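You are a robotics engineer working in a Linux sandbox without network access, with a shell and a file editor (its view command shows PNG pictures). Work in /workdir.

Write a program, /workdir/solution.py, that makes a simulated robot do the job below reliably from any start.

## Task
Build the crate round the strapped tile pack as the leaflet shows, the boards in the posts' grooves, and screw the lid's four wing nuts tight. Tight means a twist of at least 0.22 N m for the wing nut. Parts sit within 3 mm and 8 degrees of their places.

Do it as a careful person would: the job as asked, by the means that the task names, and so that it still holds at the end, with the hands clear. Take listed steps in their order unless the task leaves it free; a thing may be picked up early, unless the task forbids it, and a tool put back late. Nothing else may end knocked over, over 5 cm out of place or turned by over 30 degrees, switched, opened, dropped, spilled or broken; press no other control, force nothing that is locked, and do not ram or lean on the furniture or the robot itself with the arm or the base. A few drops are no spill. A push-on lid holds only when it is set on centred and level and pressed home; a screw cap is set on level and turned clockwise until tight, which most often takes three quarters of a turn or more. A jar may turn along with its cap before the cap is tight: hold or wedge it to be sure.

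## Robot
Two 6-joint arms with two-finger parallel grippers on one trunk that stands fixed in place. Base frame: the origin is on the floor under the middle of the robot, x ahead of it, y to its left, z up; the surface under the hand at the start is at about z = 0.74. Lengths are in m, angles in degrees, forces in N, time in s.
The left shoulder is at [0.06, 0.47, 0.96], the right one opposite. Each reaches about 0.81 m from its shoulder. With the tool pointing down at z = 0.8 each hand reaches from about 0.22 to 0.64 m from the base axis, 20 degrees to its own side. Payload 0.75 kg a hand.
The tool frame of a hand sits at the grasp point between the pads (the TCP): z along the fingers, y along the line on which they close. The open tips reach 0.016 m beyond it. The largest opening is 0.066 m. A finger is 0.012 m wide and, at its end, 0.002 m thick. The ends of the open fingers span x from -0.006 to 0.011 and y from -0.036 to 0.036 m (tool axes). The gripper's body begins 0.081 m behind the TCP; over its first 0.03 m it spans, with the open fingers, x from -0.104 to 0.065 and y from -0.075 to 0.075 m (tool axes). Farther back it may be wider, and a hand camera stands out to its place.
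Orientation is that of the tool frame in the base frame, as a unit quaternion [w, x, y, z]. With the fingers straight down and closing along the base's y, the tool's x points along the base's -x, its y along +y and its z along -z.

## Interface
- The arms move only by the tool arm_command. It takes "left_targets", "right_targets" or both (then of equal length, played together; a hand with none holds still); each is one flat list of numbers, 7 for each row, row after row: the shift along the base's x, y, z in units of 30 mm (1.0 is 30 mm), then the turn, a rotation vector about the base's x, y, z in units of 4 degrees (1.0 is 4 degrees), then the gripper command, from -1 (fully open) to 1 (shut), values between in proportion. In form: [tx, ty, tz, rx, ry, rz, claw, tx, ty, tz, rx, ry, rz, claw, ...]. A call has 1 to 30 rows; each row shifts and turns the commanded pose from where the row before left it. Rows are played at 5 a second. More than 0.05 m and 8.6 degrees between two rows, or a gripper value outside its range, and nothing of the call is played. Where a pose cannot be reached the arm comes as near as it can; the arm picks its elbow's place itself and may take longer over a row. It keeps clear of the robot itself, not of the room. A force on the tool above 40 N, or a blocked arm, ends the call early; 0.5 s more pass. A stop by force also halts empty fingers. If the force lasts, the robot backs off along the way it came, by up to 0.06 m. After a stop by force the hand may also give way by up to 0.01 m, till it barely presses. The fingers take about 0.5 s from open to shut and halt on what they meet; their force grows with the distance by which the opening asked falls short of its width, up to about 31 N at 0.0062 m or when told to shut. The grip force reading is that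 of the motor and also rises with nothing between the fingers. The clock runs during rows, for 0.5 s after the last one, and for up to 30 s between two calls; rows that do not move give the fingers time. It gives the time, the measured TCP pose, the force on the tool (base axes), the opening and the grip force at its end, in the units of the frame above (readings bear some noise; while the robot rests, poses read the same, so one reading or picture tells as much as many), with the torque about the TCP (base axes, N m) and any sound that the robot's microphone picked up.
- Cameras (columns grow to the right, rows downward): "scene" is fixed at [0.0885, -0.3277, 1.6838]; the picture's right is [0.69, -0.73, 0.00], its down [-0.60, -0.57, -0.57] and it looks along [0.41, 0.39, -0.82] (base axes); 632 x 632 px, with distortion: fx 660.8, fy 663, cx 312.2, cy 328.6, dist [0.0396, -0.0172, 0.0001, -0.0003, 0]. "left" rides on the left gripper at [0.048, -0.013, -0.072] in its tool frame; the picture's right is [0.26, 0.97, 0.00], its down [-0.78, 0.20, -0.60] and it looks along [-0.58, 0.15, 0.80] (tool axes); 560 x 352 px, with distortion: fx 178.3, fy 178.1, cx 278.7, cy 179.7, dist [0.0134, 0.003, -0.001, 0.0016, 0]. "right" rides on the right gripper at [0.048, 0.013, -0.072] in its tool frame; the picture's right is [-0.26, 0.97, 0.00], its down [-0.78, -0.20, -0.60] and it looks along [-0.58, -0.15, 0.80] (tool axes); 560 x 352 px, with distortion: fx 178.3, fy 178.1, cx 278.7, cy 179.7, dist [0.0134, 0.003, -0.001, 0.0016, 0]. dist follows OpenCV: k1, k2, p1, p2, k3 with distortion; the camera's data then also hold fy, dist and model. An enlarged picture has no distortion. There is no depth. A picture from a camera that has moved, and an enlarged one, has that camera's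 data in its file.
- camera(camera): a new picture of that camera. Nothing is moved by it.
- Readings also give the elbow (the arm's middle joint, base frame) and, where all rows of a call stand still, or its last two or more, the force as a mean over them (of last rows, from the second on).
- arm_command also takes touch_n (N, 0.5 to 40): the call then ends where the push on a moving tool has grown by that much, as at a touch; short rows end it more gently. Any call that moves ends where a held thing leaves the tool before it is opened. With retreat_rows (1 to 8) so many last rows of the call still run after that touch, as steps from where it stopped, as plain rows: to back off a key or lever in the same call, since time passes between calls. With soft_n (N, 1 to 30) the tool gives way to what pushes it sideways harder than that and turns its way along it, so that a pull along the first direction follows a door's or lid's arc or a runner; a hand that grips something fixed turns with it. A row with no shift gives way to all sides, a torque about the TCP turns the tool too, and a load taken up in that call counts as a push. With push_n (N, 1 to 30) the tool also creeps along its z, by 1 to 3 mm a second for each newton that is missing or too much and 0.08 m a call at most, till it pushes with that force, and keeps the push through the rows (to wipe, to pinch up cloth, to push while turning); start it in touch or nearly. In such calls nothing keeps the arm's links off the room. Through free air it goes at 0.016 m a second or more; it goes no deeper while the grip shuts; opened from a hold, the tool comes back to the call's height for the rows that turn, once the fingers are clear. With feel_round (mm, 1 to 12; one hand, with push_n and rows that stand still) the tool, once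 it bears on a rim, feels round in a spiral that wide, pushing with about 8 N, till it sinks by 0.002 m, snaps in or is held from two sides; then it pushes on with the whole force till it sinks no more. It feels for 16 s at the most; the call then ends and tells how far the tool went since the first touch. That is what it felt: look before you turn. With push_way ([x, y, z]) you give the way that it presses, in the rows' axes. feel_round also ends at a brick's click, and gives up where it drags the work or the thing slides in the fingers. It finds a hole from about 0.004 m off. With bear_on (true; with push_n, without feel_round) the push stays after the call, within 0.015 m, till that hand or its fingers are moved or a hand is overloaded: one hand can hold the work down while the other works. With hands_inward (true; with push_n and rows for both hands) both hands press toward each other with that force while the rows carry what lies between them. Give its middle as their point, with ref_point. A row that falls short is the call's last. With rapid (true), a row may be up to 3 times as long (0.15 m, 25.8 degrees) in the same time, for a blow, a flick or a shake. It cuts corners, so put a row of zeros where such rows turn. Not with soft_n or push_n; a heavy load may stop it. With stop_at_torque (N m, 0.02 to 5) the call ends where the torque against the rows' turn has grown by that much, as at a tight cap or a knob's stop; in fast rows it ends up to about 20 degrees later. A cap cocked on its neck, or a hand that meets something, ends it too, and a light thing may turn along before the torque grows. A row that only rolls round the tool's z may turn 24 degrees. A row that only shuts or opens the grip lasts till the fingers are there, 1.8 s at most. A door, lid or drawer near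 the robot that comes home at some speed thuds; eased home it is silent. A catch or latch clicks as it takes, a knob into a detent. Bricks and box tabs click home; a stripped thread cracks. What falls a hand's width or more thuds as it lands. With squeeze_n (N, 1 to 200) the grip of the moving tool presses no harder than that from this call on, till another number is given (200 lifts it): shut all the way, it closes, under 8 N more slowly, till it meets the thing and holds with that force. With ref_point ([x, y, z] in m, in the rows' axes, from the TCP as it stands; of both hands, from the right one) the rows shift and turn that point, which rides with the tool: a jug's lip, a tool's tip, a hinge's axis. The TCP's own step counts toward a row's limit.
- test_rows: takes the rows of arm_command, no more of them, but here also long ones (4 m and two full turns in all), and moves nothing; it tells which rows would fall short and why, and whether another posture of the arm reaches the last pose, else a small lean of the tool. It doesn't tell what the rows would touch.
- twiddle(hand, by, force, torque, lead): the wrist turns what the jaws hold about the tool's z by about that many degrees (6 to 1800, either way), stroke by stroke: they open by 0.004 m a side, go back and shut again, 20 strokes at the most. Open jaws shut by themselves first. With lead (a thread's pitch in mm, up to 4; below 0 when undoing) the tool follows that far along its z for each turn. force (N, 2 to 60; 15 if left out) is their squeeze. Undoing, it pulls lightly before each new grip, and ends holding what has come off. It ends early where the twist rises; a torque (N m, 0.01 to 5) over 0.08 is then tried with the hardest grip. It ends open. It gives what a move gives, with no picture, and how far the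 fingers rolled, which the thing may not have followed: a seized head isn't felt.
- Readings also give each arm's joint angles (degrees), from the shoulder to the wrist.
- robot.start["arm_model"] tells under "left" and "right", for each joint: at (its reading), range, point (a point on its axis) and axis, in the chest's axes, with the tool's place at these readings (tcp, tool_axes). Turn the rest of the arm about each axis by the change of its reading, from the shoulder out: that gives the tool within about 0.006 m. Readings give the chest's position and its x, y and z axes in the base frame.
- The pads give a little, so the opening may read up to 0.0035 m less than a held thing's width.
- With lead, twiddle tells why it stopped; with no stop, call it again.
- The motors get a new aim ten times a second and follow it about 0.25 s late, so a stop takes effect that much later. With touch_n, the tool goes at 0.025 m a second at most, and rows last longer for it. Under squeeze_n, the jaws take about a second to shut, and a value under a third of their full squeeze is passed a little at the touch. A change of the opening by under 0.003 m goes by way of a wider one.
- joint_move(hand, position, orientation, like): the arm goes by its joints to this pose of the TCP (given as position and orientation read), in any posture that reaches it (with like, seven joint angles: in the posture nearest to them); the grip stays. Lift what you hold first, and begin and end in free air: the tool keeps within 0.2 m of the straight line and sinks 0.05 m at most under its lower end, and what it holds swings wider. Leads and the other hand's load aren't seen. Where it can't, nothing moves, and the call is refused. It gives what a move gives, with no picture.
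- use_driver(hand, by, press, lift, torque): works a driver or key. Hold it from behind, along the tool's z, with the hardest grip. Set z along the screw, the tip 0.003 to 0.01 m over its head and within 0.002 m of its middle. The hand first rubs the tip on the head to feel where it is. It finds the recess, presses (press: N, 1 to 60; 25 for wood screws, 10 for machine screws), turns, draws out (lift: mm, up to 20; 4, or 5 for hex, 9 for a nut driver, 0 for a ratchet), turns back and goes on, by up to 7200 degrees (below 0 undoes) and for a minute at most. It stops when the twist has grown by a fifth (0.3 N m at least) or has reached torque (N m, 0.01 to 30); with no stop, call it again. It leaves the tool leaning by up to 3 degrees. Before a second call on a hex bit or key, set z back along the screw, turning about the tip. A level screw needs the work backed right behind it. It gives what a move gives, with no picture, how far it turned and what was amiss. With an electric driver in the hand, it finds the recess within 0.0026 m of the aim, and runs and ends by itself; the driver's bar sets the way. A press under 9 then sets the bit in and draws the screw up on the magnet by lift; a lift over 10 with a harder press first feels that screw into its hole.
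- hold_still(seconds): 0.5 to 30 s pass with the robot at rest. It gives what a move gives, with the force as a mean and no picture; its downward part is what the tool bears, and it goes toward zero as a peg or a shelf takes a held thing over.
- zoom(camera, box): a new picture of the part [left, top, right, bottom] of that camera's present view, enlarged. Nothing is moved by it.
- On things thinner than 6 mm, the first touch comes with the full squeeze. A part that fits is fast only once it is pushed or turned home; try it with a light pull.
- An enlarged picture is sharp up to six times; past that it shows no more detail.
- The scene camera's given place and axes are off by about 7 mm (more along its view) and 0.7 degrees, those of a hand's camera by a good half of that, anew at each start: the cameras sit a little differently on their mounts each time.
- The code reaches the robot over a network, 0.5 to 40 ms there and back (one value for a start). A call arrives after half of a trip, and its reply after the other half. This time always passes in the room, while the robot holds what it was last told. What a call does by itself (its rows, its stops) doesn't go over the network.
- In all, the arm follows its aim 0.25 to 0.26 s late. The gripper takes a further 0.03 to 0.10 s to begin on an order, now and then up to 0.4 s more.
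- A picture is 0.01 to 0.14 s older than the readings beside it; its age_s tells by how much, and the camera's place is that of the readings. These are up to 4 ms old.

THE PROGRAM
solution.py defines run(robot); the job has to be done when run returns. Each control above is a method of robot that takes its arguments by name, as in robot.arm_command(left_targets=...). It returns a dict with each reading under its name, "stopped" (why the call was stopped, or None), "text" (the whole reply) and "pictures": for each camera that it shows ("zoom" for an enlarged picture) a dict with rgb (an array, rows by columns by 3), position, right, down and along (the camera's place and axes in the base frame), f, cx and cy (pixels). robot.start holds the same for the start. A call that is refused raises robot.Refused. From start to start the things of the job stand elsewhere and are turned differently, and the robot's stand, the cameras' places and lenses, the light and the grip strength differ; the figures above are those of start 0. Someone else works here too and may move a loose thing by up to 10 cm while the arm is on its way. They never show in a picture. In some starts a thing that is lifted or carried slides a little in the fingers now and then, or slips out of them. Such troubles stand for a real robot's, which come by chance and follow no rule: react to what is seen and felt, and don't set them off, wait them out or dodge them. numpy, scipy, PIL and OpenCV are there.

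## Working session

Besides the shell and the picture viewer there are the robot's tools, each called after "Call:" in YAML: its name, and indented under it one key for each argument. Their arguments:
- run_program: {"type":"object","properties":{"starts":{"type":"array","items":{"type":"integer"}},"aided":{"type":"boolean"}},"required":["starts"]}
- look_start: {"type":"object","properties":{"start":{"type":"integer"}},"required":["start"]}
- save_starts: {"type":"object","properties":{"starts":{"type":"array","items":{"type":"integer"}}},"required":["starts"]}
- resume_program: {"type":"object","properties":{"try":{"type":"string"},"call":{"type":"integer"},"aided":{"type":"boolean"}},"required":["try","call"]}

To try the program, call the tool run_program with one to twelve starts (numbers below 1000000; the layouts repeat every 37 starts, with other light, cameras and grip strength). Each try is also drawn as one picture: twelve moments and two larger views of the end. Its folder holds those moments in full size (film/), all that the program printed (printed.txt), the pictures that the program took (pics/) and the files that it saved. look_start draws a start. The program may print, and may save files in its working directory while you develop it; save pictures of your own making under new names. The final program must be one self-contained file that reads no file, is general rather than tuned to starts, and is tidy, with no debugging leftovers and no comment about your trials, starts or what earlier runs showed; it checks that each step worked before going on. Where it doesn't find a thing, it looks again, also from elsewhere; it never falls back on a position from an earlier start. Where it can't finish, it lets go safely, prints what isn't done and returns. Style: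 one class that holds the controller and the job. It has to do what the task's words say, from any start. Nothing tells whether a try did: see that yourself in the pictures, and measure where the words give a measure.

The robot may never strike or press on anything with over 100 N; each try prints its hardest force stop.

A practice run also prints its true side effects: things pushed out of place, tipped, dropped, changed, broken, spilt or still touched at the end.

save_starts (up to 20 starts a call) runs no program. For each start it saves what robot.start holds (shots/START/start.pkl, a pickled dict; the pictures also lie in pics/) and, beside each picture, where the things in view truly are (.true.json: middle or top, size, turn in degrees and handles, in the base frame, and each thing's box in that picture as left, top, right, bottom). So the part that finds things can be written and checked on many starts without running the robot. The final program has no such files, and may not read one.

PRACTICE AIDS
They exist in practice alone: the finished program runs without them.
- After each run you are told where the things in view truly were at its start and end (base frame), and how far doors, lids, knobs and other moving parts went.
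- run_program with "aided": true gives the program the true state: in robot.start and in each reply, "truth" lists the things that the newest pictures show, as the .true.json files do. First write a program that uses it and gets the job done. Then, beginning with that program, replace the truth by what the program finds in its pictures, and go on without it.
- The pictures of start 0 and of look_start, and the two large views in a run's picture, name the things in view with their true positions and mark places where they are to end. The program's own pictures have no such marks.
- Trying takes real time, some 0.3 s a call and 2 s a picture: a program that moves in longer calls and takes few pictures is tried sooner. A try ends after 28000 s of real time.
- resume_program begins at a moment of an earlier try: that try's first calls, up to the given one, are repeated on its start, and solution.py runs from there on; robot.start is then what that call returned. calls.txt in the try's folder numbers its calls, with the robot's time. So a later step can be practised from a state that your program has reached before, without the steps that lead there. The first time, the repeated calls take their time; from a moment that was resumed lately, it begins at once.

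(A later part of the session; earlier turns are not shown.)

```bash
cd /workdir/runs; for s in 35 21 23 0 2 8 10 16 36; do echo == $s; grep "stroke\|stopped\|tight\|hold\|TROUBLE\|seated \[" 047_start$s/log.txt | awk '/hold/{print;next} /stroke/&&/q5 14[3-6]/&&!/stopped/{l=$0;n++;next} {if(l)print n" strokes; last: "l; l="";n=0; print}' | sed 's/stopped in row [0-9]* //; s/; the commanded pose is now the measured one//' | awk -v s=$(grep -m1 "PLAN nut" 047_start$s/log.txt | cut -d' ' -f1) '$1>=s || /strokes;/' | cut -c1-150 > /tmp/n$s.txt; wc -l /tmp/n$s.txt; done; cat /tmp/n21.txt /tmp/n23.txt /tmp/n2.txt
```

```text
== 35
74 /tmp/n35.txt
== 21
18 /tmp/n21.txt
== 23
118 /tmp/n23.txt
== 0
36 /tmp/n0.txt
== 2
36 /tmp/n2.txt
== 8
68 /tmp/n8.txt
== 10
38 /tmp/n10.txt
== 16
108 /tmp/n16.txt
== 36
66 /tmp/n36.txt
802 1034s seated [-0.5  0.9  0.9][-0.4 -0.  -0.1] 0.66
806 1045s TROUBLE the nut is not where it was ['<lambda>', 'fill_seat', 'pick', 'grasp', 'refit', 'lose']
855 1106s hold left [-2.6  2.3 -0.6][-0.8 -0.7  1. ] dz 2.5 F [3.2, -0.6, 13.8] cost 3.5 [ 45.  62. 140.] tilt 62
10 strokes; last: 906 1215s stroke [-1.9 -1.1 18.6] q5 144 twist 0.10 gap 21.6 Fo [0.2, 0.4, 14.2] 
912 1239s stopped (right hand): the torque grew by the amount asked
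913 1240s stroke [-3.  -1.1 19.6] q5 125 twist 0.04 gap 21.8 Fo [-0.7, 2.0, 4.3] (right hand): the torque grew by the amoun
915 1242s stroke [-2.9 -1.1 19.7] q5 125 twist 0.27 gap 21.7 Fo [-2.2, 2.1, 4.3] 
916 1243s stroke [-2.9 -1.1 19.7] q5 127 twist 0.31 gap 21.8 Fo [-1.8, 0.9, 4.6] 
917 1244s stroke [-2.9 -1.  19.8] q5 128 twist 0.34 gap 22.0 Fo [-2.4, 1.1, 3.6] 
918 1245s stroke [-2.9 -1.  19.8] q5 130 twist 0.36 gap 22.2 Fo [-2.2, 1.9, 3.5] 
919 1246s stroke [-3.  -1.  19.8] q5 132 twist 0.36 gap 22.2 Fo [-1.1, 1.8, 3.7] 
920 1246s stroke [-3.  -0.9 19.8] q5 134 twist 0.31 gap 22.3 Fo [-2.1, 1.8, 3.9] 
921 1247s stroke [-3.  -0.9 19.7] q5 136 twist 0.36 gap 22.4 Fo [-1.5, 1.8, 4.0] 
921 1247s tight 0.3606423631087917 0.06968901074996714
933 1259s TROUBLE the crate is not where it was ['<lambda>', 'fill_seat', 'tighten', 'sits', 'measure', 'lose']
952 1314s TROUBLE the crate is not to be seen ['find_crate']
970 1370s TROUBLE the crate is not to be seen ['find_crate']
988 1425s TROUBLE the crate is not to be seen ['find_crate']
1056 1471s hold right [-2.4  3.1  1.2][-0.8 -1.   0.4] dz 1.6 F [-2.0, 1.2, 10.3] cost 4.1 [-82. -22. 140.] tilt 62
10 strokes; last: 1113 1598s stroke [-1.3  2.2 17.4] q5 146 twist 0.05 gap 22.2 Fo [-0.6, -0.3, 9.8] 
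1119 1614s stopped (left hand): the torque grew by the amount asked
1120 1615s stroke [ 1.8  2.7 17.5] q5 17 twist -0.03 gap 21.4 Fo [-0.3, -4.2, 3.1] (left hand): the torque grew by the amount
1122 1617s stroke [ 0.1  0.1 28. ] q5 18 twist 0.04 gap 21.4 Fo [-1.6, -3.3, 3.5] 
1123 1618s stroke [ 0.2  0.  28.1] q5 20 twist 0.06 gap 21.4 Fo [-0.5, -2.9, 3.7] 
1124 1619s stroke [ 0.6  0.4 28. ] q5 22 twist 0.05 gap 21.6 Fo [-0.3, -3.0, 3.8] 
1125 1620s stroke [ 0.9  0.6 28. ] q5 23 twist 0.05 gap 21.6 Fo [-0.4, -3.8, 2.9] 
1126 1621s stroke [ 1.   0.9 27.9] q5 25 twist 0.05 gap 21.6 Fo [-1.3, -3.7, 4.0] 
1127 1622s stroke [ 1.2  1.1 28. ] q5 27 twist 0.06 gap 21.4 Fo [-0.8, -3.3, 3.0] 
1128 1622s stroke [ 1.2  1.1 27.9] q5 28 twist 0.13 gap 21.7 Fo [-0.5, -2.7, 4.0] 
1129 1623s stroke [ 1.2  1.2 27.9] q5 30 twist 0.14 gap 21.4 Fo [0.6, -3.8, 4.1] 
1130 1624s stroke [ 1.2  1.2 27.9] q5 32 twist 0.16 gap 21.4 Fo [-0.2, -2.3, 3.8] 
1131 1625s stroke [ 1.1  1.3 27.9] q5 34 twist 0.14 gap 21.4 Fo [-0.4, -2.3, 3.1] 
1132 1626s stroke [ 1.1  1.3 27.9] q5 35 twist 0.18 gap 21.4 Fo [0.0, -2.4, 3.9] 
1133 1627s stroke [ 1.1  1.4 27.8] q5 37 twist 0.22 gap 21.4 Fo [-0.3, -2.2, 2.8] 
1134 1628s stroke [ 1.   1.4 27.7] q5 39 twist 0.18 gap 21.4 Fo [-0.2, -2.2, 2.3] 
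1135 1629s stroke [ 1.   1.4 27.6] q5 41 twist 0.18 gap 21.4 Fo [0.2, -1.3, 3.3] 
1136 1630s stroke [ 1.   1.4 27.6] q5 42 twist 0.20 gap 21.4 Fo [-0.8, -1.3, 3.1] 
1137 1631s stroke [ 1.   1.5 27.7] q5 44 twist 0.18 gap 21.4 Fo [-1.1, -1.7, 3.2] 
1146 1651s stopped (left hand): the torque grew by the amount asked
1147 1652s stroke [ 5.6  4.8 20.5] q5 79 twist -0.03 gap 23.6 Fo [0.4, -14.1, 2.9] (left hand): the torque grew by the amount
1149 1654s stroke [ 5.7  4.9 20.5] q5 79 twist 0.26 gap 23.6 Fo [0.6, -12.6, 3.6] 
1150 1655s stroke [ 5.9  4.9 20.5] q5 81 twist 0.26 gap 23.6 Fo [-1.3, -4.7, 3.3] 
1151 1656s stroke [ 4.2  3.4 20.4] q5 83 twist 0.16 gap 23.5 Fo [-0.2, -3.3, 3.8] 
1152 1656s stroke [ 2.   1.5 20.3] q5 85 twist 0.14 gap 23.6 Fo [-0.7, -5.3, 3.9] 
1153 1658s stroke [ 2.8  1.9 20.7] q5 87 twist 0.04 gap 22.8 Fo [-1.0, -5.0, 3.3] 
1154 1659s stopped (left hand): the held thing left the tool
1155 1660s stroke [ 2.8  2.  21.5] q5 89 twist 0.01 gap 23.0 Fo [-0.2, -4.1, 3.0] 
1156 1661s stopped (left hand): the held thing left the tool
1157 1662s stroke [ 3.8  2.9 21.4] q5 90 twist -0.03 gap 21.2 Fo [0.5, -14.1, 3.0] 
1158 1663s stroke [ 3.9  3.2 21.3] q5 91 twist 0.04 gap 21.3 Fo [0.9, -12.3, 3.5] 
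1159 1664s stroke [ 4.1  3.3 21.2] q5 93 twist 0.07 gap 21.2 Fo [0.6, -11.5, 2.0] 
1160 1665s stroke [ 4.2  3.5 21.2] q5 95 twist 0.07 gap 21.2 Fo [0.0, -10.8, 2.8] 
1161 1666s stroke [ 4.5  3.7 21.3] q5 97 twist 0.09 gap 21.3 Fo [0.2, -10.5, 2.4] 
1162 1667s stroke [ 4.8  3.8 21.4] q5 98 twist 0.07 gap 21.3 Fo [0.1, -9.2, 2.3] 
1163 1668s stroke [ 5.2  4.  21.5] q5 100 twist 0.09 gap 21.3 Fo [0.5, -9.3, 2.9] 
1164 1668s stroke [ 5.5  4.1 21.4] q5 102 twist 0.11 gap 21.1 Fo [0.2, -7.7, 2.7] 
1165 1669s stroke [ 5.8  4.2 21.4] q5 104 twist 0.09 gap 21.4 Fo [0.0, -7.8, 3.4] 
1166 1670s stroke [ 6.3  4.2 20.8] q5 106 twist 0.10 gap 21.0 Fo [0.8, -7.9, 2.6] 
1 strokes; last: 1174 1696s stroke [ 8.3  7.7 18.7] q5 144 twist 0.22 gap 21.5 Fo [-0.2, -1.9, 3.1] 
1182 1721s stopped (left hand): the torque grew by the amount asked
1183 1722s stroke [11.8  6.4 18.6] q5 133 twist -0.08 gap 21.1 Fo [-0.2, -2.9, 2.5] (left hand): the torque grew by the amount
1185 1723s stroke [ 9.   5.7 18.8] q5 134 twist 0.21 gap 21.5 Fo [-0.7, -2.4, 3.0] 
1186 1724s stroke [ 8.6  5.3 19. ] q5 136 twist 0.17 gap 21.5 Fo [0.0, -3.2, 2.7] 
1187 1725s stroke [ 8.4  5.3 19.2] q5 138 twist 0.17 gap 21.5 Fo [-0.3, -4.8, 2.8] 
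1188 1726s stroke [ 8.2  5.1 19.2] q5 139 twist 0.21 gap 21.5 Fo [-0.6, -5.5, 1.9] 
1189 1727s stroke [ 8.1  5.1 19.4] q5 141 twist 0.22 gap 21.5 Fo [-1.1, -4.3, 3.9] 
2 strokes; last: 1191 1729s stroke [ 8.   4.8 19.6] q5 145 twist 0.16 gap 21.5 Fo [-0.3, -3.5, 2.5] 
1192 1730s stroke [ 8.   4.7 19.7] q5 147 twist 0.16 gap 21.3 Fo [-0.6, -3.5, 3.0] 
1193 1730s stroke [ 8.   4.6 19.8] q5 148 twist 0.23 gap 21.3 Fo [-0.9, -3.4, 3.7] 
1194 1731s stroke [ 7.7  4.6 21.7] q5 150 twist 0.12 gap 20.9 Fo [-0.3, -3.9, 3.0] 
1195 1732s stroke [ 8.   4.1 21.7] q5 152 twist 0.16 gap 21.1 Fo [-0.4, -3.0, 2.8] 
1196 1733s stroke [ 8.2  4.1 21.8] q5 154 twist 0.20 gap 21.4 Fo [-1.7, -2.7, 3.2] 
1197 1734s stroke [ 8.1  3.8 21.9] q5 155 twist 0.15 gap 21.4 Fo [-0.2, -2.7, 2.3] 
1198 1735s stroke [ 8.1  3.7 22. ] q5 157 twist 0.19 gap 21.2 Fo [-0.1, -3.2, 3.1] 
1199 1736s stroke [ 8.2  3.6 22.3] q5 159 twist 0.17 gap 21.1 Fo [0.7, -2.5, 3.0] 
1200 1737s stroke [ 8.1  3.7 22.2] q5 161 twist 0.13 gap 20.9 Fo [-1.0, -0.9, 3.4] 
1 strokes; last: 1207 1757s stroke [ 1.4  2.9 19.3] q5 145 twist 0.04 gap 22.0 Fo [0.1, -0.7, 3.7] 
1215 1771s stopped (left hand): the torque grew by the amount asked
1216 1772s stroke [ 3.8  2.1 21. ] q5 -45 twist -0.06 gap 21.0 Fo [-0.1, -1.2, 3.3] (left hand): the torque grew by the amount
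1218 1774s stroke [ 2.8  1.4 20.8] q5 -45 twist 0.21 gap 21.3 Fo [-0.2, -0.9, 2.6] 
1219 1775s stroke [ 3.2  1.2 21. ] q5 -43 twist 0.23 gap 21.7 Fo [0.2, -0.6, 2.3] 
1220 1776s stroke [ 3.1  1.7 21.3] q5 -41 twist 0.20 gap 21.6 Fo [-0.4, -0.9, 1.3] 
1221 1776s stroke [ 3.5  1.5 21.3] q5 -39 twist 0.17 gap 21.6 Fo [-0.7, -1.8, 2.5] 
1222 1777s stroke [ 3.6  2.  21.6] q5 -37 twist 0.13 gap 21.5 Fo [0.3, -1.3, 2.2] 
1223 1778s stroke [ 3.7  1.9 21.8] q5 -36 twist 0.18 gap 21.5 Fo [0.2, -1.6, 1.8] 
1224 1779s stroke [ 3.9  1.4 21.8] q5 -34 twist 0.14 gap 21.4 Fo [-0.9, -2.1, 1.4] 
1225 1780s stroke [ 3.9  1.2 21.9] q5 -32 twist 0.18 gap 21.4 Fo [-0.3, -1.3, 1.1] 
1226 1781s stroke [ 3.9  1.5 22.4] q5 -30 twist 0.16 gap 21.3 Fo [0.0, -1.6, 1.3] 
1227 1782s stroke [ 4.2  1.1 22.4] q5 -28 twist 0.20 gap 21.3 Fo [-0.3, -1.6, 2.3] 
1228 1783s stroke [ 4.3  1.1 22.5] q5 -26 twist 0.15 gap 21.4 Fo [0.0, -1.3, 1.7] 
1229 1784s stroke [ 4.   1.  22.7] q5 -24 twist 0.12 gap 21.3 Fo [-0.7, -2.1, 2.5] 
1230 1785s stroke [ 4.1  1.  22.8] q5 -23 twist 0.16 gap 21.4 Fo [-0.9, -2.9, 2.9] 
1231 1786s stroke [ 4.1  1.1 22.8] q5 -21 twist 0.21 gap 21.4 Fo [-0.1, -1.4, 2.3] 
1232 1787s stroke [ 4.2  1.1 22.8] q5 -19 twist 0.23 gap 21.3 Fo [-0.3, -0.3, 1.4] 
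1233 1788s stroke [ 4.3  1.1 22.8] q5 -18 twist 0.22 gap 21.3 Fo [-1.2, -1.8, 0.8] 
1240 1798s stopped (left hand): the torque grew by the amount asked
1241 1799s stroke [ 4.7  2.9 19.3] q5 -40 twist -0.06 gap 21.1 Fo [-0.8, -19.6, 3.8] (left hand): the torque grew by the amount
1243 1801s stroke [ 4.5  2.8 19.4] q5 -40 twist 0.17 gap 21.8 Fo [1.7, -17.2, 3.1] 
1244 1802s stroke [ 3.7  2.7 21.5] q5 -37 twist 0.16 gap 21.5 Fo [0.5, -15.1, 3.8] 
1245 1803s stroke [ 3.9  2.8 21.6] q5 -36 twist 0.20 gap 21.8 Fo [0.2, -14.0, 3.3] 
1246 1804s stroke [ 4.1  2.5 21.7] q5 -34 twist 0.16 gap 21.7 Fo [-1.4, -7.3, 3.5] 
1247 1805s stroke [ 4.4  2.2 21.6] q5 -32 twist 0.19 gap 21.7 Fo [-0.1, -6.7, 3.5] 
1248 1806s stroke [ 4.2  2.  21.6] q5 -30 twist 0.18 gap 21.5 Fo [0.2, -7.3, 4.3] 
1249 1806s stroke [ 4.4  2.  21.8] q5 -29 twist 0.19 gap 21.7 Fo [-0.7, -6.7, 3.3] 
1250 1807s stroke [ 4.3  1.9 21.9] q5 -27 twist 0.17 gap 21.4 Fo [-0.8, -5.4, 3.6] 
1251 1808s stroke [ 4.3  1.9 22.3] q5 -25 twist 0.13 gap 21.3 Fo [0.0, -6.2, 3.6] 
1252 1809s stroke [ 4.7  1.4 22.3] q5 -23 twist 0.15 gap 21.3 Fo [0.1, -5.6, 2.5] 
1253 1810s stroke [ 4.6  1.2 22.3] q5 -21 twist 0.16 gap 21.6 Fo [0.6, -5.9, 2.8] 
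1254 1811s stroke [ 4.5  1.1 22.4] q5 -19 twist 0.13 gap 21.4 Fo [-1.3, -5.6, 3.9] 
1255 1812s stroke [ 4.5  1.1 22.4] q5 -18 twist 0.24 gap 21.9 Fo [0.0, -5.1, 3.4] 
1256 1813s stroke [ 4.5  1.  22.5] q5 -16 twist 0.14 gap 21.2 Fo [-0.7, -4.8, 3.0] 
1257 1814s stroke [ 4.4  1.  22.5] q5 -14 twist 0.17 gap 21.2 Fo [-1.1, -4.7, 3.1] 
1258 1815s stroke [ 4.6  1.1 22.5] q5 -12 twist 0.18 gap 21.5 Fo [-1.6, -3.5, 3.1] 
1264 1824s stopped (left hand): the torque grew by the amount asked
1265 1824s stroke [ 4.4  2.4 19.2] q5 -37 twist -0.03 gap 21.2 Fo [0.0, -1.2, 2.8] (left hand): the torque grew by the amount
1267 1826s stroke [ 4.1  2.5 21.3] q5 -36 twist 0.12 gap 21.2 Fo [-0.1, -1.9, 3.4] 
1268 1827s stroke [ 4.1  2.4 21.4] q5 -35 twist 0.12 gap 21.5 Fo [-0.4, -1.8, 2.6] 
1269 1828s stroke [ 4.7  2.1 21.4] q5 -33 twist 0.22 gap 22.1 Fo [-0.2, -1.8, 2.8] 
1270 1829s stroke [ 5.   1.6 21.4] q5 -32 twist 0.23 gap 22.0 Fo [-0.1, -0.9, 2.3] 
1271 1830s stroke [ 4.3  2.1 21.6] q5 -29 twist 0.17 gap 21.8 Fo [-0.1, -2.0, 3.2] 
1272 1831s stroke [ 4.2  2.1 22. ] q5 -27 twist 0.16 gap 21.8 Fo [0.3, -2.1, 2.3] 
1273 1832s stroke [ 4.4  1.8 22.1] q5 -26 twist 0.15 gap 21.7 Fo [-0.6, -2.2, 2.1] 
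1274 1832s stroke [ 4.5  1.6 22.3] q5 -24 twist 0.17 gap 21.7 Fo [0.6, -1.9, 2.3] 
1275 1833s stroke [ 4.6  1.3 22.6] q5 -22 twist 0.07 gap 21.2 Fo [0.1, -1.8, 2.2] 
1276 1834s stroke [ 4.8  1.2 22.7] q5 -21 twist 0.14 gap 21.5 Fo [-0.3, -1.1, 2.0] 
1277 1835s stroke [ 4.6  1.1 22.8] q5 -18 twist 0.14 gap 21.0 Fo [0.4, -2.5, 1.1] 
1278 1836s stroke [ 4.7  1.1 22.8] q5 -17 twist 0.22 gap 21.8 Fo [-0.3, -1.6, 2.2] 
1279 1837s stroke [ 4.7  1.1 22.8] q5 -15 twist 0.21 gap 21.5 Fo [-0.5, -9.1, 2.1] 
1280 1838s stroke [ 4.7  0.9 23.1] q5 -13 twist 0.15 gap 21.3 Fo [-1.0, -9.9, 2.2] 
1281 1839s stroke [ 4.2  1.  23.1] q5 -11 twist 0.14 gap 21.3 Fo [-2.2, -8.9, 1.0] 
1282 1840s stroke [ 4.3  1.  23.2] q5 -10 twist 0.20 gap 21.5 Fo [-0.9, -7.8, 3.3] 
1282 1840s TROUBLE the nut does not get tight ['<lambda>', 'fill_seat', 'tighten', 'run_down']
1292 1851s TROUBLE the crate is not where it was ['<lambda>', 'fill_seat', 'tighten', 'measure', 'lose']
1310 1910s TROUBLE the crate is not to be seen ['find_crate']
1328 1969s TROUBLE the crate is not to be seen ['find_crate']
1346 2029s TROUBLE the crate is not to be seen ['find_crate']
777 1015s seated [0.2 0.2 0.2][ 0.1 -0.   0.2] 0.68
818 1075s hold left [-2.   3.9  0.7][-1.1 -1.1  0.8] dz 1.5 F [-0.2, 1.6, 16.6] cost 3.7 [ 82.  22. 140.] tilt 62
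822 1081s stopped (right hand): the held thing left the tool
10 strokes; last: 872 1187s stroke [-2.9 -0.5 18.3] q5 144 twist 0.08 gap 21.5 Fo [0.2, 0.2, 4.9] 
877 1203s stopped (right hand): the torque grew by the amount asked
878 1204s stroke [-0.9  0.2 20.7] q5 8 twist 0.06 gap 21.9 Fo [-6.0, 1.9, 5.1] (right hand): the torque grew by the amoun
880 1206s stroke [-1.  -0.2 20.9] q5 9 twist 0.13 gap 22.1 Fo [-5.2, 2.4, 4.3] 
881 1207s stroke [-1.  -0.4 21.1] q5 10 twist 0.20 gap 22.6 Fo [-5.4, 2.6, 5.7] 
882 1208s stroke [-1.1 -0.5 21.2] q5 12 twist 0.15 gap 22.9 Fo [-4.6, 1.3, 5.6] 
883 1209s stroke [-1.  -0.5 21.2] q5 14 twist 0.17 gap 22.9 Fo [-4.4, 2.6, 4.9] 
884 1210s stroke [-1.  -0.5 21.2] q5 16 twist 0.21 gap 22.9 Fo [-3.3, 1.6, 4.8] 
885 1211s stroke [-1.  -0.6 21.2] q5 18 twist 0.23 gap 22.9 Fo [-4.6, 1.7, 4.8] 
886 1212s stroke [-1.1 -0.7 21.2] q5 20 twist 0.17 gap 23.0 Fo [-3.4, 1.9, 5.7] 
887 1212s stroke [-1.1 -0.7 21.2] q5 21 twist 0.22 gap 23.0 Fo [-4.6, 1.6, 5.3] 
888 1213s stroke [-1.1 -0.7 21.2] q5 23 twist 0.22 gap 23.0 Fo [-3.0, 2.1, 6.2] 
889 1214s stroke [-1.2 -0.7 21.2] q5 25 twist 0.24 gap 23.0 Fo [-3.2, 1.6, 5.5] 
890 1215s stroke [-1.2 -0.8 21.2] q5 27 twist 0.18 gap 23.0 Fo [-2.4, 1.2, 5.3] 
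891 1216s stroke [-1.3 -0.8 21.2] q5 28 twist 0.22 gap 23.0 Fo [5.7, -2.1, 5.8] 
892 1217s stroke [-1.3 -0.8 21.2] q5 30 twist 0.25 gap 23.0 Fo [5.3, -1.0, 5.3] 
893 1218s stroke [-1.4 -0.9 21.2] q5 32 twist 0.22 gap 23.0 Fo [5.2, -1.5, 5.0] 
894 1219s stroke [-1.4 -0.9 21.2] q5 34 twist 0.23 gap 23.0 Fo [4.4, -2.0, 5.3] 
895 1220s stroke [-1.4 -0.9 21.2] q5 36 twist 0.22 gap 23.0 Fo [4.0, -0.9, 5.4] 
895 1220s tight plateau 0.055271183904956944
907 1231s seated [-0.2 -0.1 -0.1][  0.    0.2 119.8] 0.45
959 1294s hold left [-1.3  1.3 -1.2][-0.8 -0.7  1.1] dz 1.7 F [1.0, 1.8, 15.2] cost 3.3 [ 82. -22. 140.] tilt 62
10 strokes; last: 1010 1399s stroke [-3.2 -0.4 19.4] q5 144 twist 0.14 gap 21.3 Fo [1.1, 2.1, 16.8] 
1016 1424s stopped (right hand): the torque grew by the amount asked
1017 1424s stroke [-2.4 -0.7 19.6] q5 103 twist 0.05 gap 22.3 Fo [1.9, -0.1, 3.4] (right hand): the torque grew by the amoun
1019 1426s stroke [-2.4 -0.7 19.7] q5 104 twist 0.29 gap 22.2 Fo [1.4, 0.1, 3.3] 
1020 1427s stroke [-2.4 -0.7 19.7] q5 105 twist 0.43 gap 22.3 Fo [1.2, 0.2, 3.7] 
1020 1427s tight 0.42880018982199763 0.04869503181436288
1033 1444s TROUBLE the crate is not where it was ['<lambda>', 'fill_seat', 'tighten', 'sits', 'measure', 'lose']
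1052 1502s TROUBLE the crate is not to be seen ['find_crate']
1070 1558s TROUBLE the crate is not to be seen ['find_crate']
1088 1615s TROUBLE the crate is not to be seen ['find_crate']
1106 1673s TROUBLE the crate is not to be seen ['find_crate']
```

```bash
cd /workdir/runs; grep "^907 \|^1033 \|^81[0-9] \|^82[0-9] " 047_start2/log.txt | cut -c1-220; echo; cat /tmp/n35.txt | cut -c1-120; cat /tmp/n0.txt | cut -c1-120
```

```text
812 1065s measure [-0.  0. -0.][-0. -0. -0.] 0.27/8 | [ 0.1 -0.   0.2][ 0.6 -0.1  0.1] 0.54/446 | [ 0.3 -0.3  1. ][ 0.8  0.5 -0.4] 0.50/704 cam [0. 0. 0.][0. 0. 0.]
812 1065s align [[ 0.9 -0.2 -3. ]]
816 1072s   over [[ 0.1 -0.2 -2.2]] [ 0.1 -0.2  0. ]
818 1075s hold left [-2.   3.9  0.7][-1.1 -1.1  0.8] dz 1.5 F [-0.2, 1.6, 16.6] cost 3.7 [ 82.  22. 140.] tilt 62
821 1080s   over [[-0.6  0.8 -0.7]] [-0.2  0.5  0. ]
822 1081s stopped stopped in row 1 (right hand): the held thing left the tool; the commanded pose is now the measured one
824 1088s stroke [-1.2 -0.9 20.3] q5 144 twist 0.01 gap 21.8 Fo [-6.0, 2.4, 4.4] 
828 1094s   over [[ 1.5 -0.6  0.2]] [ 0.1 -0.2 -0.2]
829 1096s   over [[ 0.2 -1.  -0.8]] [-0.1  0.1  0.2]
907 1231s measure [ 0.3  0.9 -0.1][-0.  0. -0.] 0.56/80 | [-0.2 -0.7 -0.2][0.2 0.1 0.8] 0.45/500 | [ 0.  -0.   0.1][-0.1  0.1  0.1] 0.75/634 cam [0. 0. 0.][0. 0. 0.]
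907 1231s seated [-0.2 -0.1 -0.1][  0.    0.2 119.8] 0.45
907 1231s PLAN nut right tilt 0 [-75.  55. 140.] from [ 405.6 -435.2] short 0 cost 2.5
1033 1444s measure [ 1.   0.8 -0.2][-0. -0.  0.] 0.60/96 | [ 0.1 -1.4  0.1][-0.2 -0.3 -5.2] 0.49/544 | [ 4.1  5.6 -0.3][-0.1  0.3 -4.4] 0.69/690 cam [0. 0. 0.][0. 0. 0.]
1033 1444s TROUBLE the crate is not where it was ['<lambda>', 'fill_seat', 'tighten', 'sits', 'measure', 'lose']

912 1230s seated [-0.3  1.   2.2][-0.5 -0.   0. ] 0.64
1012 1348s hold right [-2.6  4.7 -0.3][-1.  -0.8  1.4] dz 2.4 F [-1.0, -15.6, 13.9] cost 3.8 [ 45. -62. 140.] tilt 62
10 strokes; last: 1066 1464s stroke [ 1.9  4.4 18.2] q5 146 twist 0.07 gap 21.7 Fo [-0.6, 0.8, 12.6] 
1071 1480s stopped (left hand): the torque grew by the amount asked
1072 1481s stroke [ 0.7  1.9 17.1] q5 28 twist 0.05 gap 21.9 Fo [-1.2, 3.2, 3.5] (left hand): the torque grew by the amo
1074 1482s stroke [ 0.3  2.2 22.1] q5 30 twist 0.10 gap 22.0 Fo [0.3, 2.1, 4.9] 
1075 1483s stroke [ 0.3  2.2 22.1] q5 31 twist 0.18 gap 22.0 Fo [-0.8, 1.7, 4.5] 
1076 1484s stroke [ 0.3  2.2 22.1] q5 33 twist 0.20 gap 22.0 Fo [-0.7, 1.3, 3.8] 
1077 1485s stroke [ 0.2  2.3 22.1] q5 35 twist 0.19 gap 22.0 Fo [-0.2, 1.7, 4.5] 
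1078 1486s stroke [ 0.2  2.3 22.2] q5 36 twist 0.16 gap 22.0 Fo [-0.2, 1.4, 3.2] 
1079 1487s stroke [ 0.2  2.3 22.1] q5 38 twist 0.20 gap 22.1 Fo [-0.1, 1.5, 4.1] 
1080 1488s stroke [ 0.2  2.4 22.2] q5 40 twist 0.20 gap 22.1 Fo [0.1, 0.2, 3.1] 
1081 1489s stroke [ 0.3  2.4 22.2] q5 42 twist 0.22 gap 22.1 Fo [-1.2, 1.3, 4.6] 
1082 1490s stroke [ 0.2  2.3 22.3] q5 43 twist 0.19 gap 22.1 Fo [-0.2, -0.1, 2.8] 
1083 1491s stroke [ 0.2  2.4 22.3] q5 45 twist 0.20 gap 22.1 Fo [-0.8, 0.6, 4.4] 
1084 1492s stroke [ 0.2  2.4 22.3] q5 47 twist 0.25 gap 22.1 Fo [-0.5, 0.2, 3.8] 
1085 1492s stroke [ 0.3  2.5 22.4] q5 49 twist 0.27 gap 22.1 Fo [-0.4, 0.7, 3.2] 
1086 1494s stroke [ 0.4  2.5 22.3] q5 50 twist 0.26 gap 22.1 Fo [-0.3, 0.7, 3.7] 
1087 1494s stroke [ 0.4  2.5 22.3] q5 52 twist 0.22 gap 22.1 Fo [-0.8, 0.9, 4.7] 
1088 1495s stroke [ 0.4  2.5 22.3] q5 54 twist 0.26 gap 22.1 Fo [1.1, 0.7, 5.0] 
1089 1496s stroke [ 0.4  2.5 22.2] q5 56 twist 0.21 gap 22.1 Fo [-0.5, 0.3, 4.2] 
1089 1496s tight plateau 0.07284669519574372
1105 1531s seated [ 0.2 -0.3 -0.2][ -0.4   0.2 139. ] 0.40
1149 1597s hold left [-2.2  4.6  1.7][-1.4 -1.3  0.5] dz 1.2 F [8.1, -2.5, 15.5] cost 3.8 [-82. -22. 140.] tilt 62
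10 strokes; last: 1206 1719s stroke [-2.6 -1.4 18.6] q5 145 twist 0.11 gap 22.1 Fo [0.2, 1.1, 14.7] 
1212 1736s stopped (right hand): the torque grew by the amount asked
1213 1737s stroke [-2.7 -1.  17.6] q5 23 twist 0.02 gap 21.6 Fo [-3.4, 3.2, 5.6] (right hand): the torque grew by the am
1215 1739s stroke [-1.4  1.1 22.1] q5 25 twist 0.06 gap 21.8 Fo [-2.4, 0.9, 5.4] 
1216 1740s stroke [-0.6 -0.1 22. ] q5 27 twist 0.03 gap 21.8 Fo [2.0, -0.8, 4.9] 
1217 1741s stroke [-0.7  0.3 21.7] q5 28 twist 0.06 gap 21.8 Fo [2.5, -0.4, 5.1] 
1218 1742s stroke [-1.4 -0.5 22.1] q5 30 twist 0.04 gap 21.9 Fo [1.3, -0.4, 5.7] 
1219 1743s stroke [-1.2  0.4 21.9] q5 32 twist 0.08 gap 21.8 Fo [1.7, -0.5, 5.3] 
1220 1745s stroke [-1.1  1.  21.9] q5 34 twist 0.07 gap 22.7 Fo [1.4, -0.1, 5.7] 
1221 1746s stroke [-1.6  0.  22. ] q5 36 twist 0.00 gap 21.0 Fo [1.7, 0.2, 5.6] 
1222 1747s stroke [-1.1 -0.1 22.1] q5 38 twist 0.01 gap 21.3 Fo [1.3, 0.2, 6.1] 
1223 1748s stroke [-1.3  0.1 22.2] q5 39 twist 0.06 gap 21.3 Fo [0.6, 0.8, 5.4] 
1224 1749s stroke [-1.4 -0.1 22.3] q5 41 twist 0.10 gap 21.9 Fo [1.0, -1.0, 5.7] 
1225 1750s stroke [-1.2  0.3 22.4] q5 42 twist 0.15 gap 22.3 Fo [0.8, 0.8, 5.5] 
1226 1751s stroke [-1.1  0.2 22.8] q5 43 twist 0.26 gap 22.5 Fo [0.8, 0.0, 5.5] 
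1227 1752s stroke [-1.2  0.1 22.8] q5 46 twist 0.29 gap 22.5 Fo [0.2, -0.4, 5.0] 
1228 1752s stroke [-1.2  0.  22.8] q5 47 twist 0.27 gap 22.5 Fo [1.7, 0.3, 4.1] 
1229 1753s stroke [-1.2 -0.1 22.8] q5 49 twist 0.24 gap 22.5 Fo [1.4, 0.1, 5.1] 
1230 1754s stroke [-1.2 -0.1 22.8] q5 51 twist 0.34 gap 22.5 Fo [0.1, 0.4, 4.7] 
1230 1754s tight plateau 0.040657693859598054
1242 1768s seated [-0.1  0.   0.4][  0.3  -0.4 -78.4] 0.37
1284 1827s hold left [-1.8  1.5  0.5][-1.  -0.8  0.6] dz 1.4 F [-11.5, 7.4, 17.1] cost 3.6 [-82. -22. 140.] tilt 62
10 strokes; last: 1336 1942s stroke [-2.3 -0.8 17.6] q5 144 twist 0.09 gap 21.9 Fo [-0.2, -0.5, 15.8] 
1343 1966s stopped (right hand): the torque grew by the amount asked
1344 1966s stroke [-3.3 -1.1 22.1] q5 102 twist 0.05 gap 22.4 Fo [3.4, -0.1, 5.7] (right hand): the torque grew by the a
1346 1969s stopped (right hand): the held thing left the tool
1347 1970s stroke [-1.1 -1.  21.9] q5 102 twist -0.02 gap 21.6 Fo [-1.9, 2.2, 6.1] 
1348 1970s stroke [-0.5 -0.3 21.6] q5 104 twist 0.06 gap 21.7 Fo [-3.8, 2.5, 5.9] 
1349 1971s stroke [-1.  -0.7 21.6] q5 105 twist 0.05 gap 21.9 Fo [4.0, -1.7, 5.5] 
1350 1973s stroke [-1.  -0.5 21.6] q5 107 twist 0.21 gap 22.2 Fo [4.8, -1.6, 6.3] 
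1351 1974s stroke [-1.2 -0.6 21.7] q5 108 twist 0.35 gap 22.3 Fo [4.9, -0.5, 6.1] 
1352 1975s stroke [-1.3 -0.5 21.7] q5 110 twist 0.42 gap 22.6 Fo [3.4, -1.4, 5.5] 
1352 1975s tight 0.4180720379423403 0.08203256369858557
1364 1988s seated [-0.2 -0.1  0.6][  0.1  -0.2 -94.3] 0.43
1422 2069s hold right [-2.2 -3.4  0.7][ 0.7 -1.2 -1. ] dz 1.7 F [-15.4, -10.8, 12.3] cost 3.6 [ 45.  62. 140.] tilt 62
10 strokes; last: 1478 2187s stroke [ 0.3  2.9 19.4] q5 145 twist 0.07 gap 21.6 Fo [-0.8, -0.2, 10.5] 
1485 2210s stopped (left hand): the torque grew by the amount asked
1486 2211s stroke [-0.9  1.  19.8] q5 76 twist 0.04 gap 21.7 Fo [-7.8, -6.2, 1.7] (left hand): the torque grew by the am
1488 2212s stroke [-1.2  1.4 20. ] q5 77 twist 0.14 gap 22.1 Fo [-5.8, -5.1, 3.6] 
1489 2213s stroke [-1.1  1.4 20.1] q5 78 twist 0.29 gap 22.1 Fo [-5.9, -4.6, 2.9] 
1490 2214s stroke [-1.1  1.4 20.1] q5 80 twist 0.34 gap 22.2 Fo [-5.6, -4.6, 3.1] 
1491 2215s stroke [-1.1  1.5 20.1] q5 82 twist 0.36 gap 22.2 Fo [-5.3, -3.5, 4.7] 
1492 2216s stroke [-1.1  1.5 20.1] q5 84 twist 0.31 gap 22.3 Fo [-4.2, -2.5, 3.0] 
1493 2217s stroke [-1.1  1.5 20.1] q5 86 twist 0.37 gap 22.3 Fo [-5.4, -4.4, 3.6] 
1494 2218s stroke [-1.1  1.6 20.1] q5 87 twist 0.33 gap 22.2 Fo [-4.3, -2.6, 2.9] 
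1495 2219s stroke [-1.1  1.6 20.1] q5 89 twist 0.31 gap 22.2 Fo [-4.8, -3.0, 2.5] 
1496 2220s stroke [-1.   1.6 20.1] q5 91 twist 0.36 gap 22.3 Fo [-3.6, -3.0, 3.6] 
1497 2221s stroke [-1.   1.7 20.1] q5 93 twist 0.35 gap 22.3 Fo [-3.7, -3.4, 3.5] 
1497 2221s tight 0.34936534591309104 0.08931772058843494
1509 2232s seated [0.  0.  0.3][  0.3  -0.4 -80.6] 0.46
10 strokes; last: 966 1373s stroke [-0.5  1.3 19.9] q5 144 twist 0.11 gap 21.8 Fo [0.4, 0.4, 0.4] 
971 1386s stopped (left hand): the torque grew by the amount asked
971 1386s stroke [ 0.2  0.7 20.6] q5 -6 twist -0.01 gap 21.8 Fo [-0.1, -0.8, 0.3] (left hand): the torque grew by the am
973 1388s stroke [ 0.3  0.7 20.5] q5 -5 twist 0.28 gap 21.8 Fo [0.2, 0.6, 0.0] 
974 1388s stroke [ 0.2  0.7 20.5] q5 -4 twist 0.38 gap 21.7 Fo [-0.3, -0.6, -0.9] 
975 1389s stroke [ 0.2  0.6 20.5] q5 -2 twist 0.41 gap 21.8 Fo [0.5, 0.0, 0.5] 
975 1389s tight 0.4100598850167879 0.07585504221874671
986 1398s seated [-0.3 -0.   0.3][  0.1  -0.3 161.8] 0.42
10 strokes; last: 1111 1626s stroke [-0.1  2.1 17.1] q5 145 twist 0.15 gap 21.5 Fo [-1.4, 0.3, 0.2] 
1116 1639s stopped (left hand): the torque grew by the amount asked
1116 1639s stroke [ 1.  -0.8 20.1] q5 -14 twist 0.02 gap 21.7 Fo [-1.6, -0.1, 0.0] (left hand): the torque grew by the a
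1118 1641s stroke [-0.3 -1.1 21.9] q5 -13 twist 0.14 gap 22.1 Fo [-0.9, -0.4, 0.2] 
1119 1642s stroke [-0.3 -1.1 21.9] q5 -12 twist 0.30 gap 22.1 Fo [-0.1, -0.3, 0.1] 
1120 1643s stroke [-0.3 -1.1 21.9] q5 -11 twist 0.31 gap 22.1 Fo [-0.9, 0.8, -0.4] 
1121 1644s stroke [-0.4 -1.1 21.9] q5 -9 twist 0.35 gap 22.1 Fo [0.2, -0.5, 0.2] 
1122 1644s stroke [-0.4 -1.2 21.9] q5 -7 twist 0.43 gap 22.2 Fo [-0.2, -1.2, 0.8] 
1122 1644s tight 0.429157121266018 0.07389259159175457
1133 1654s seated [ 0.2 -0.   0.3][  0.2   0.4 163.3] 0.38
1197 1757s hold right [-4.6 -1.8  2. ][ 0.6 -1.2 -0.4] dz 2.2 F [-2.5, -3.7, 11.5] cost 3.6 [ 82.  22. 140.] tilt 50
1201 1763s stopped (left hand): the held thing left the tool
10 strokes; last: 1252 1877s stroke [-1.5  2.6 19.9] q5 144 twist 0.17 gap 21.4 Fo [0.2, -1.0, 3.3] 
1259 1904s stopped (left hand): the torque grew by the amount asked
1260 1905s stroke [-0.6  3.  20.6] q5 93 twist 0.01 gap 21.4 Fo [3.6, 3.4, 4.3] (left hand): the torque grew by the amou
1262 1907s stroke [-0.7  2.7 20.8] q5 94 twist 0.15 gap 21.8 Fo [4.2, 1.9, 4.5] 
1263 1908s stroke [-0.7  2.7 20.9] q5 95 twist 0.41 gap 21.8 Fo [3.1, 1.2, 4.8] 
1264 1908s stroke [-0.7  2.8 20.9] q5 96 twist 0.50 gap 22.4 Fo [2.5, 0.5, 4.6] 
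1264 1908s tight 0.49727831625739344 0.12089955216486795
1275 1919s TROUBLE the crate is not where it was ['<lambda>', 'fill_seat', 'tighten', 'sits', 'measure', 'lose']
1292 1948s seated [0.3 0.  1. ][   0.     0.3 -119.2] 0.46
1359 2062s hold right [-3.8 -2.1  0.8][ 0.3 -1.4 -0.2] dz 2.4 F [-3.9, -7.2, 13.4] cost 3.9 [ 82. -22. 140.] tilt 50
10 strokes; last: 1411 2173s stroke [-2.1  1.1 20.6] q5 145 twist 0.03 gap 21.2 Fo [-0.7, -0.2, 13.1] 
1417 2193s stopped (left hand): the torque grew by the amount asked
1418 2194s stroke [-2.  -0.  19.8] q5 79 twist -0.00 gap 21.7 Fo [2.3, 2.6, 3.8] (left hand): the torque grew by the amo
1420 2195s stroke [-2.   0.  19.9] q5 80 twist 0.39 gap 22.1 Fo [1.6, 1.8, 3.8] 
1420 2195s tight 0.38904953919286894 0.06909239585341327
1432 2206s seated [ 0.2  0.3 -0.2][  0.5  -0.2 -97.2] 0.42
```

View /workdir/runs/047_start2/dbg/0907_measure.jpg

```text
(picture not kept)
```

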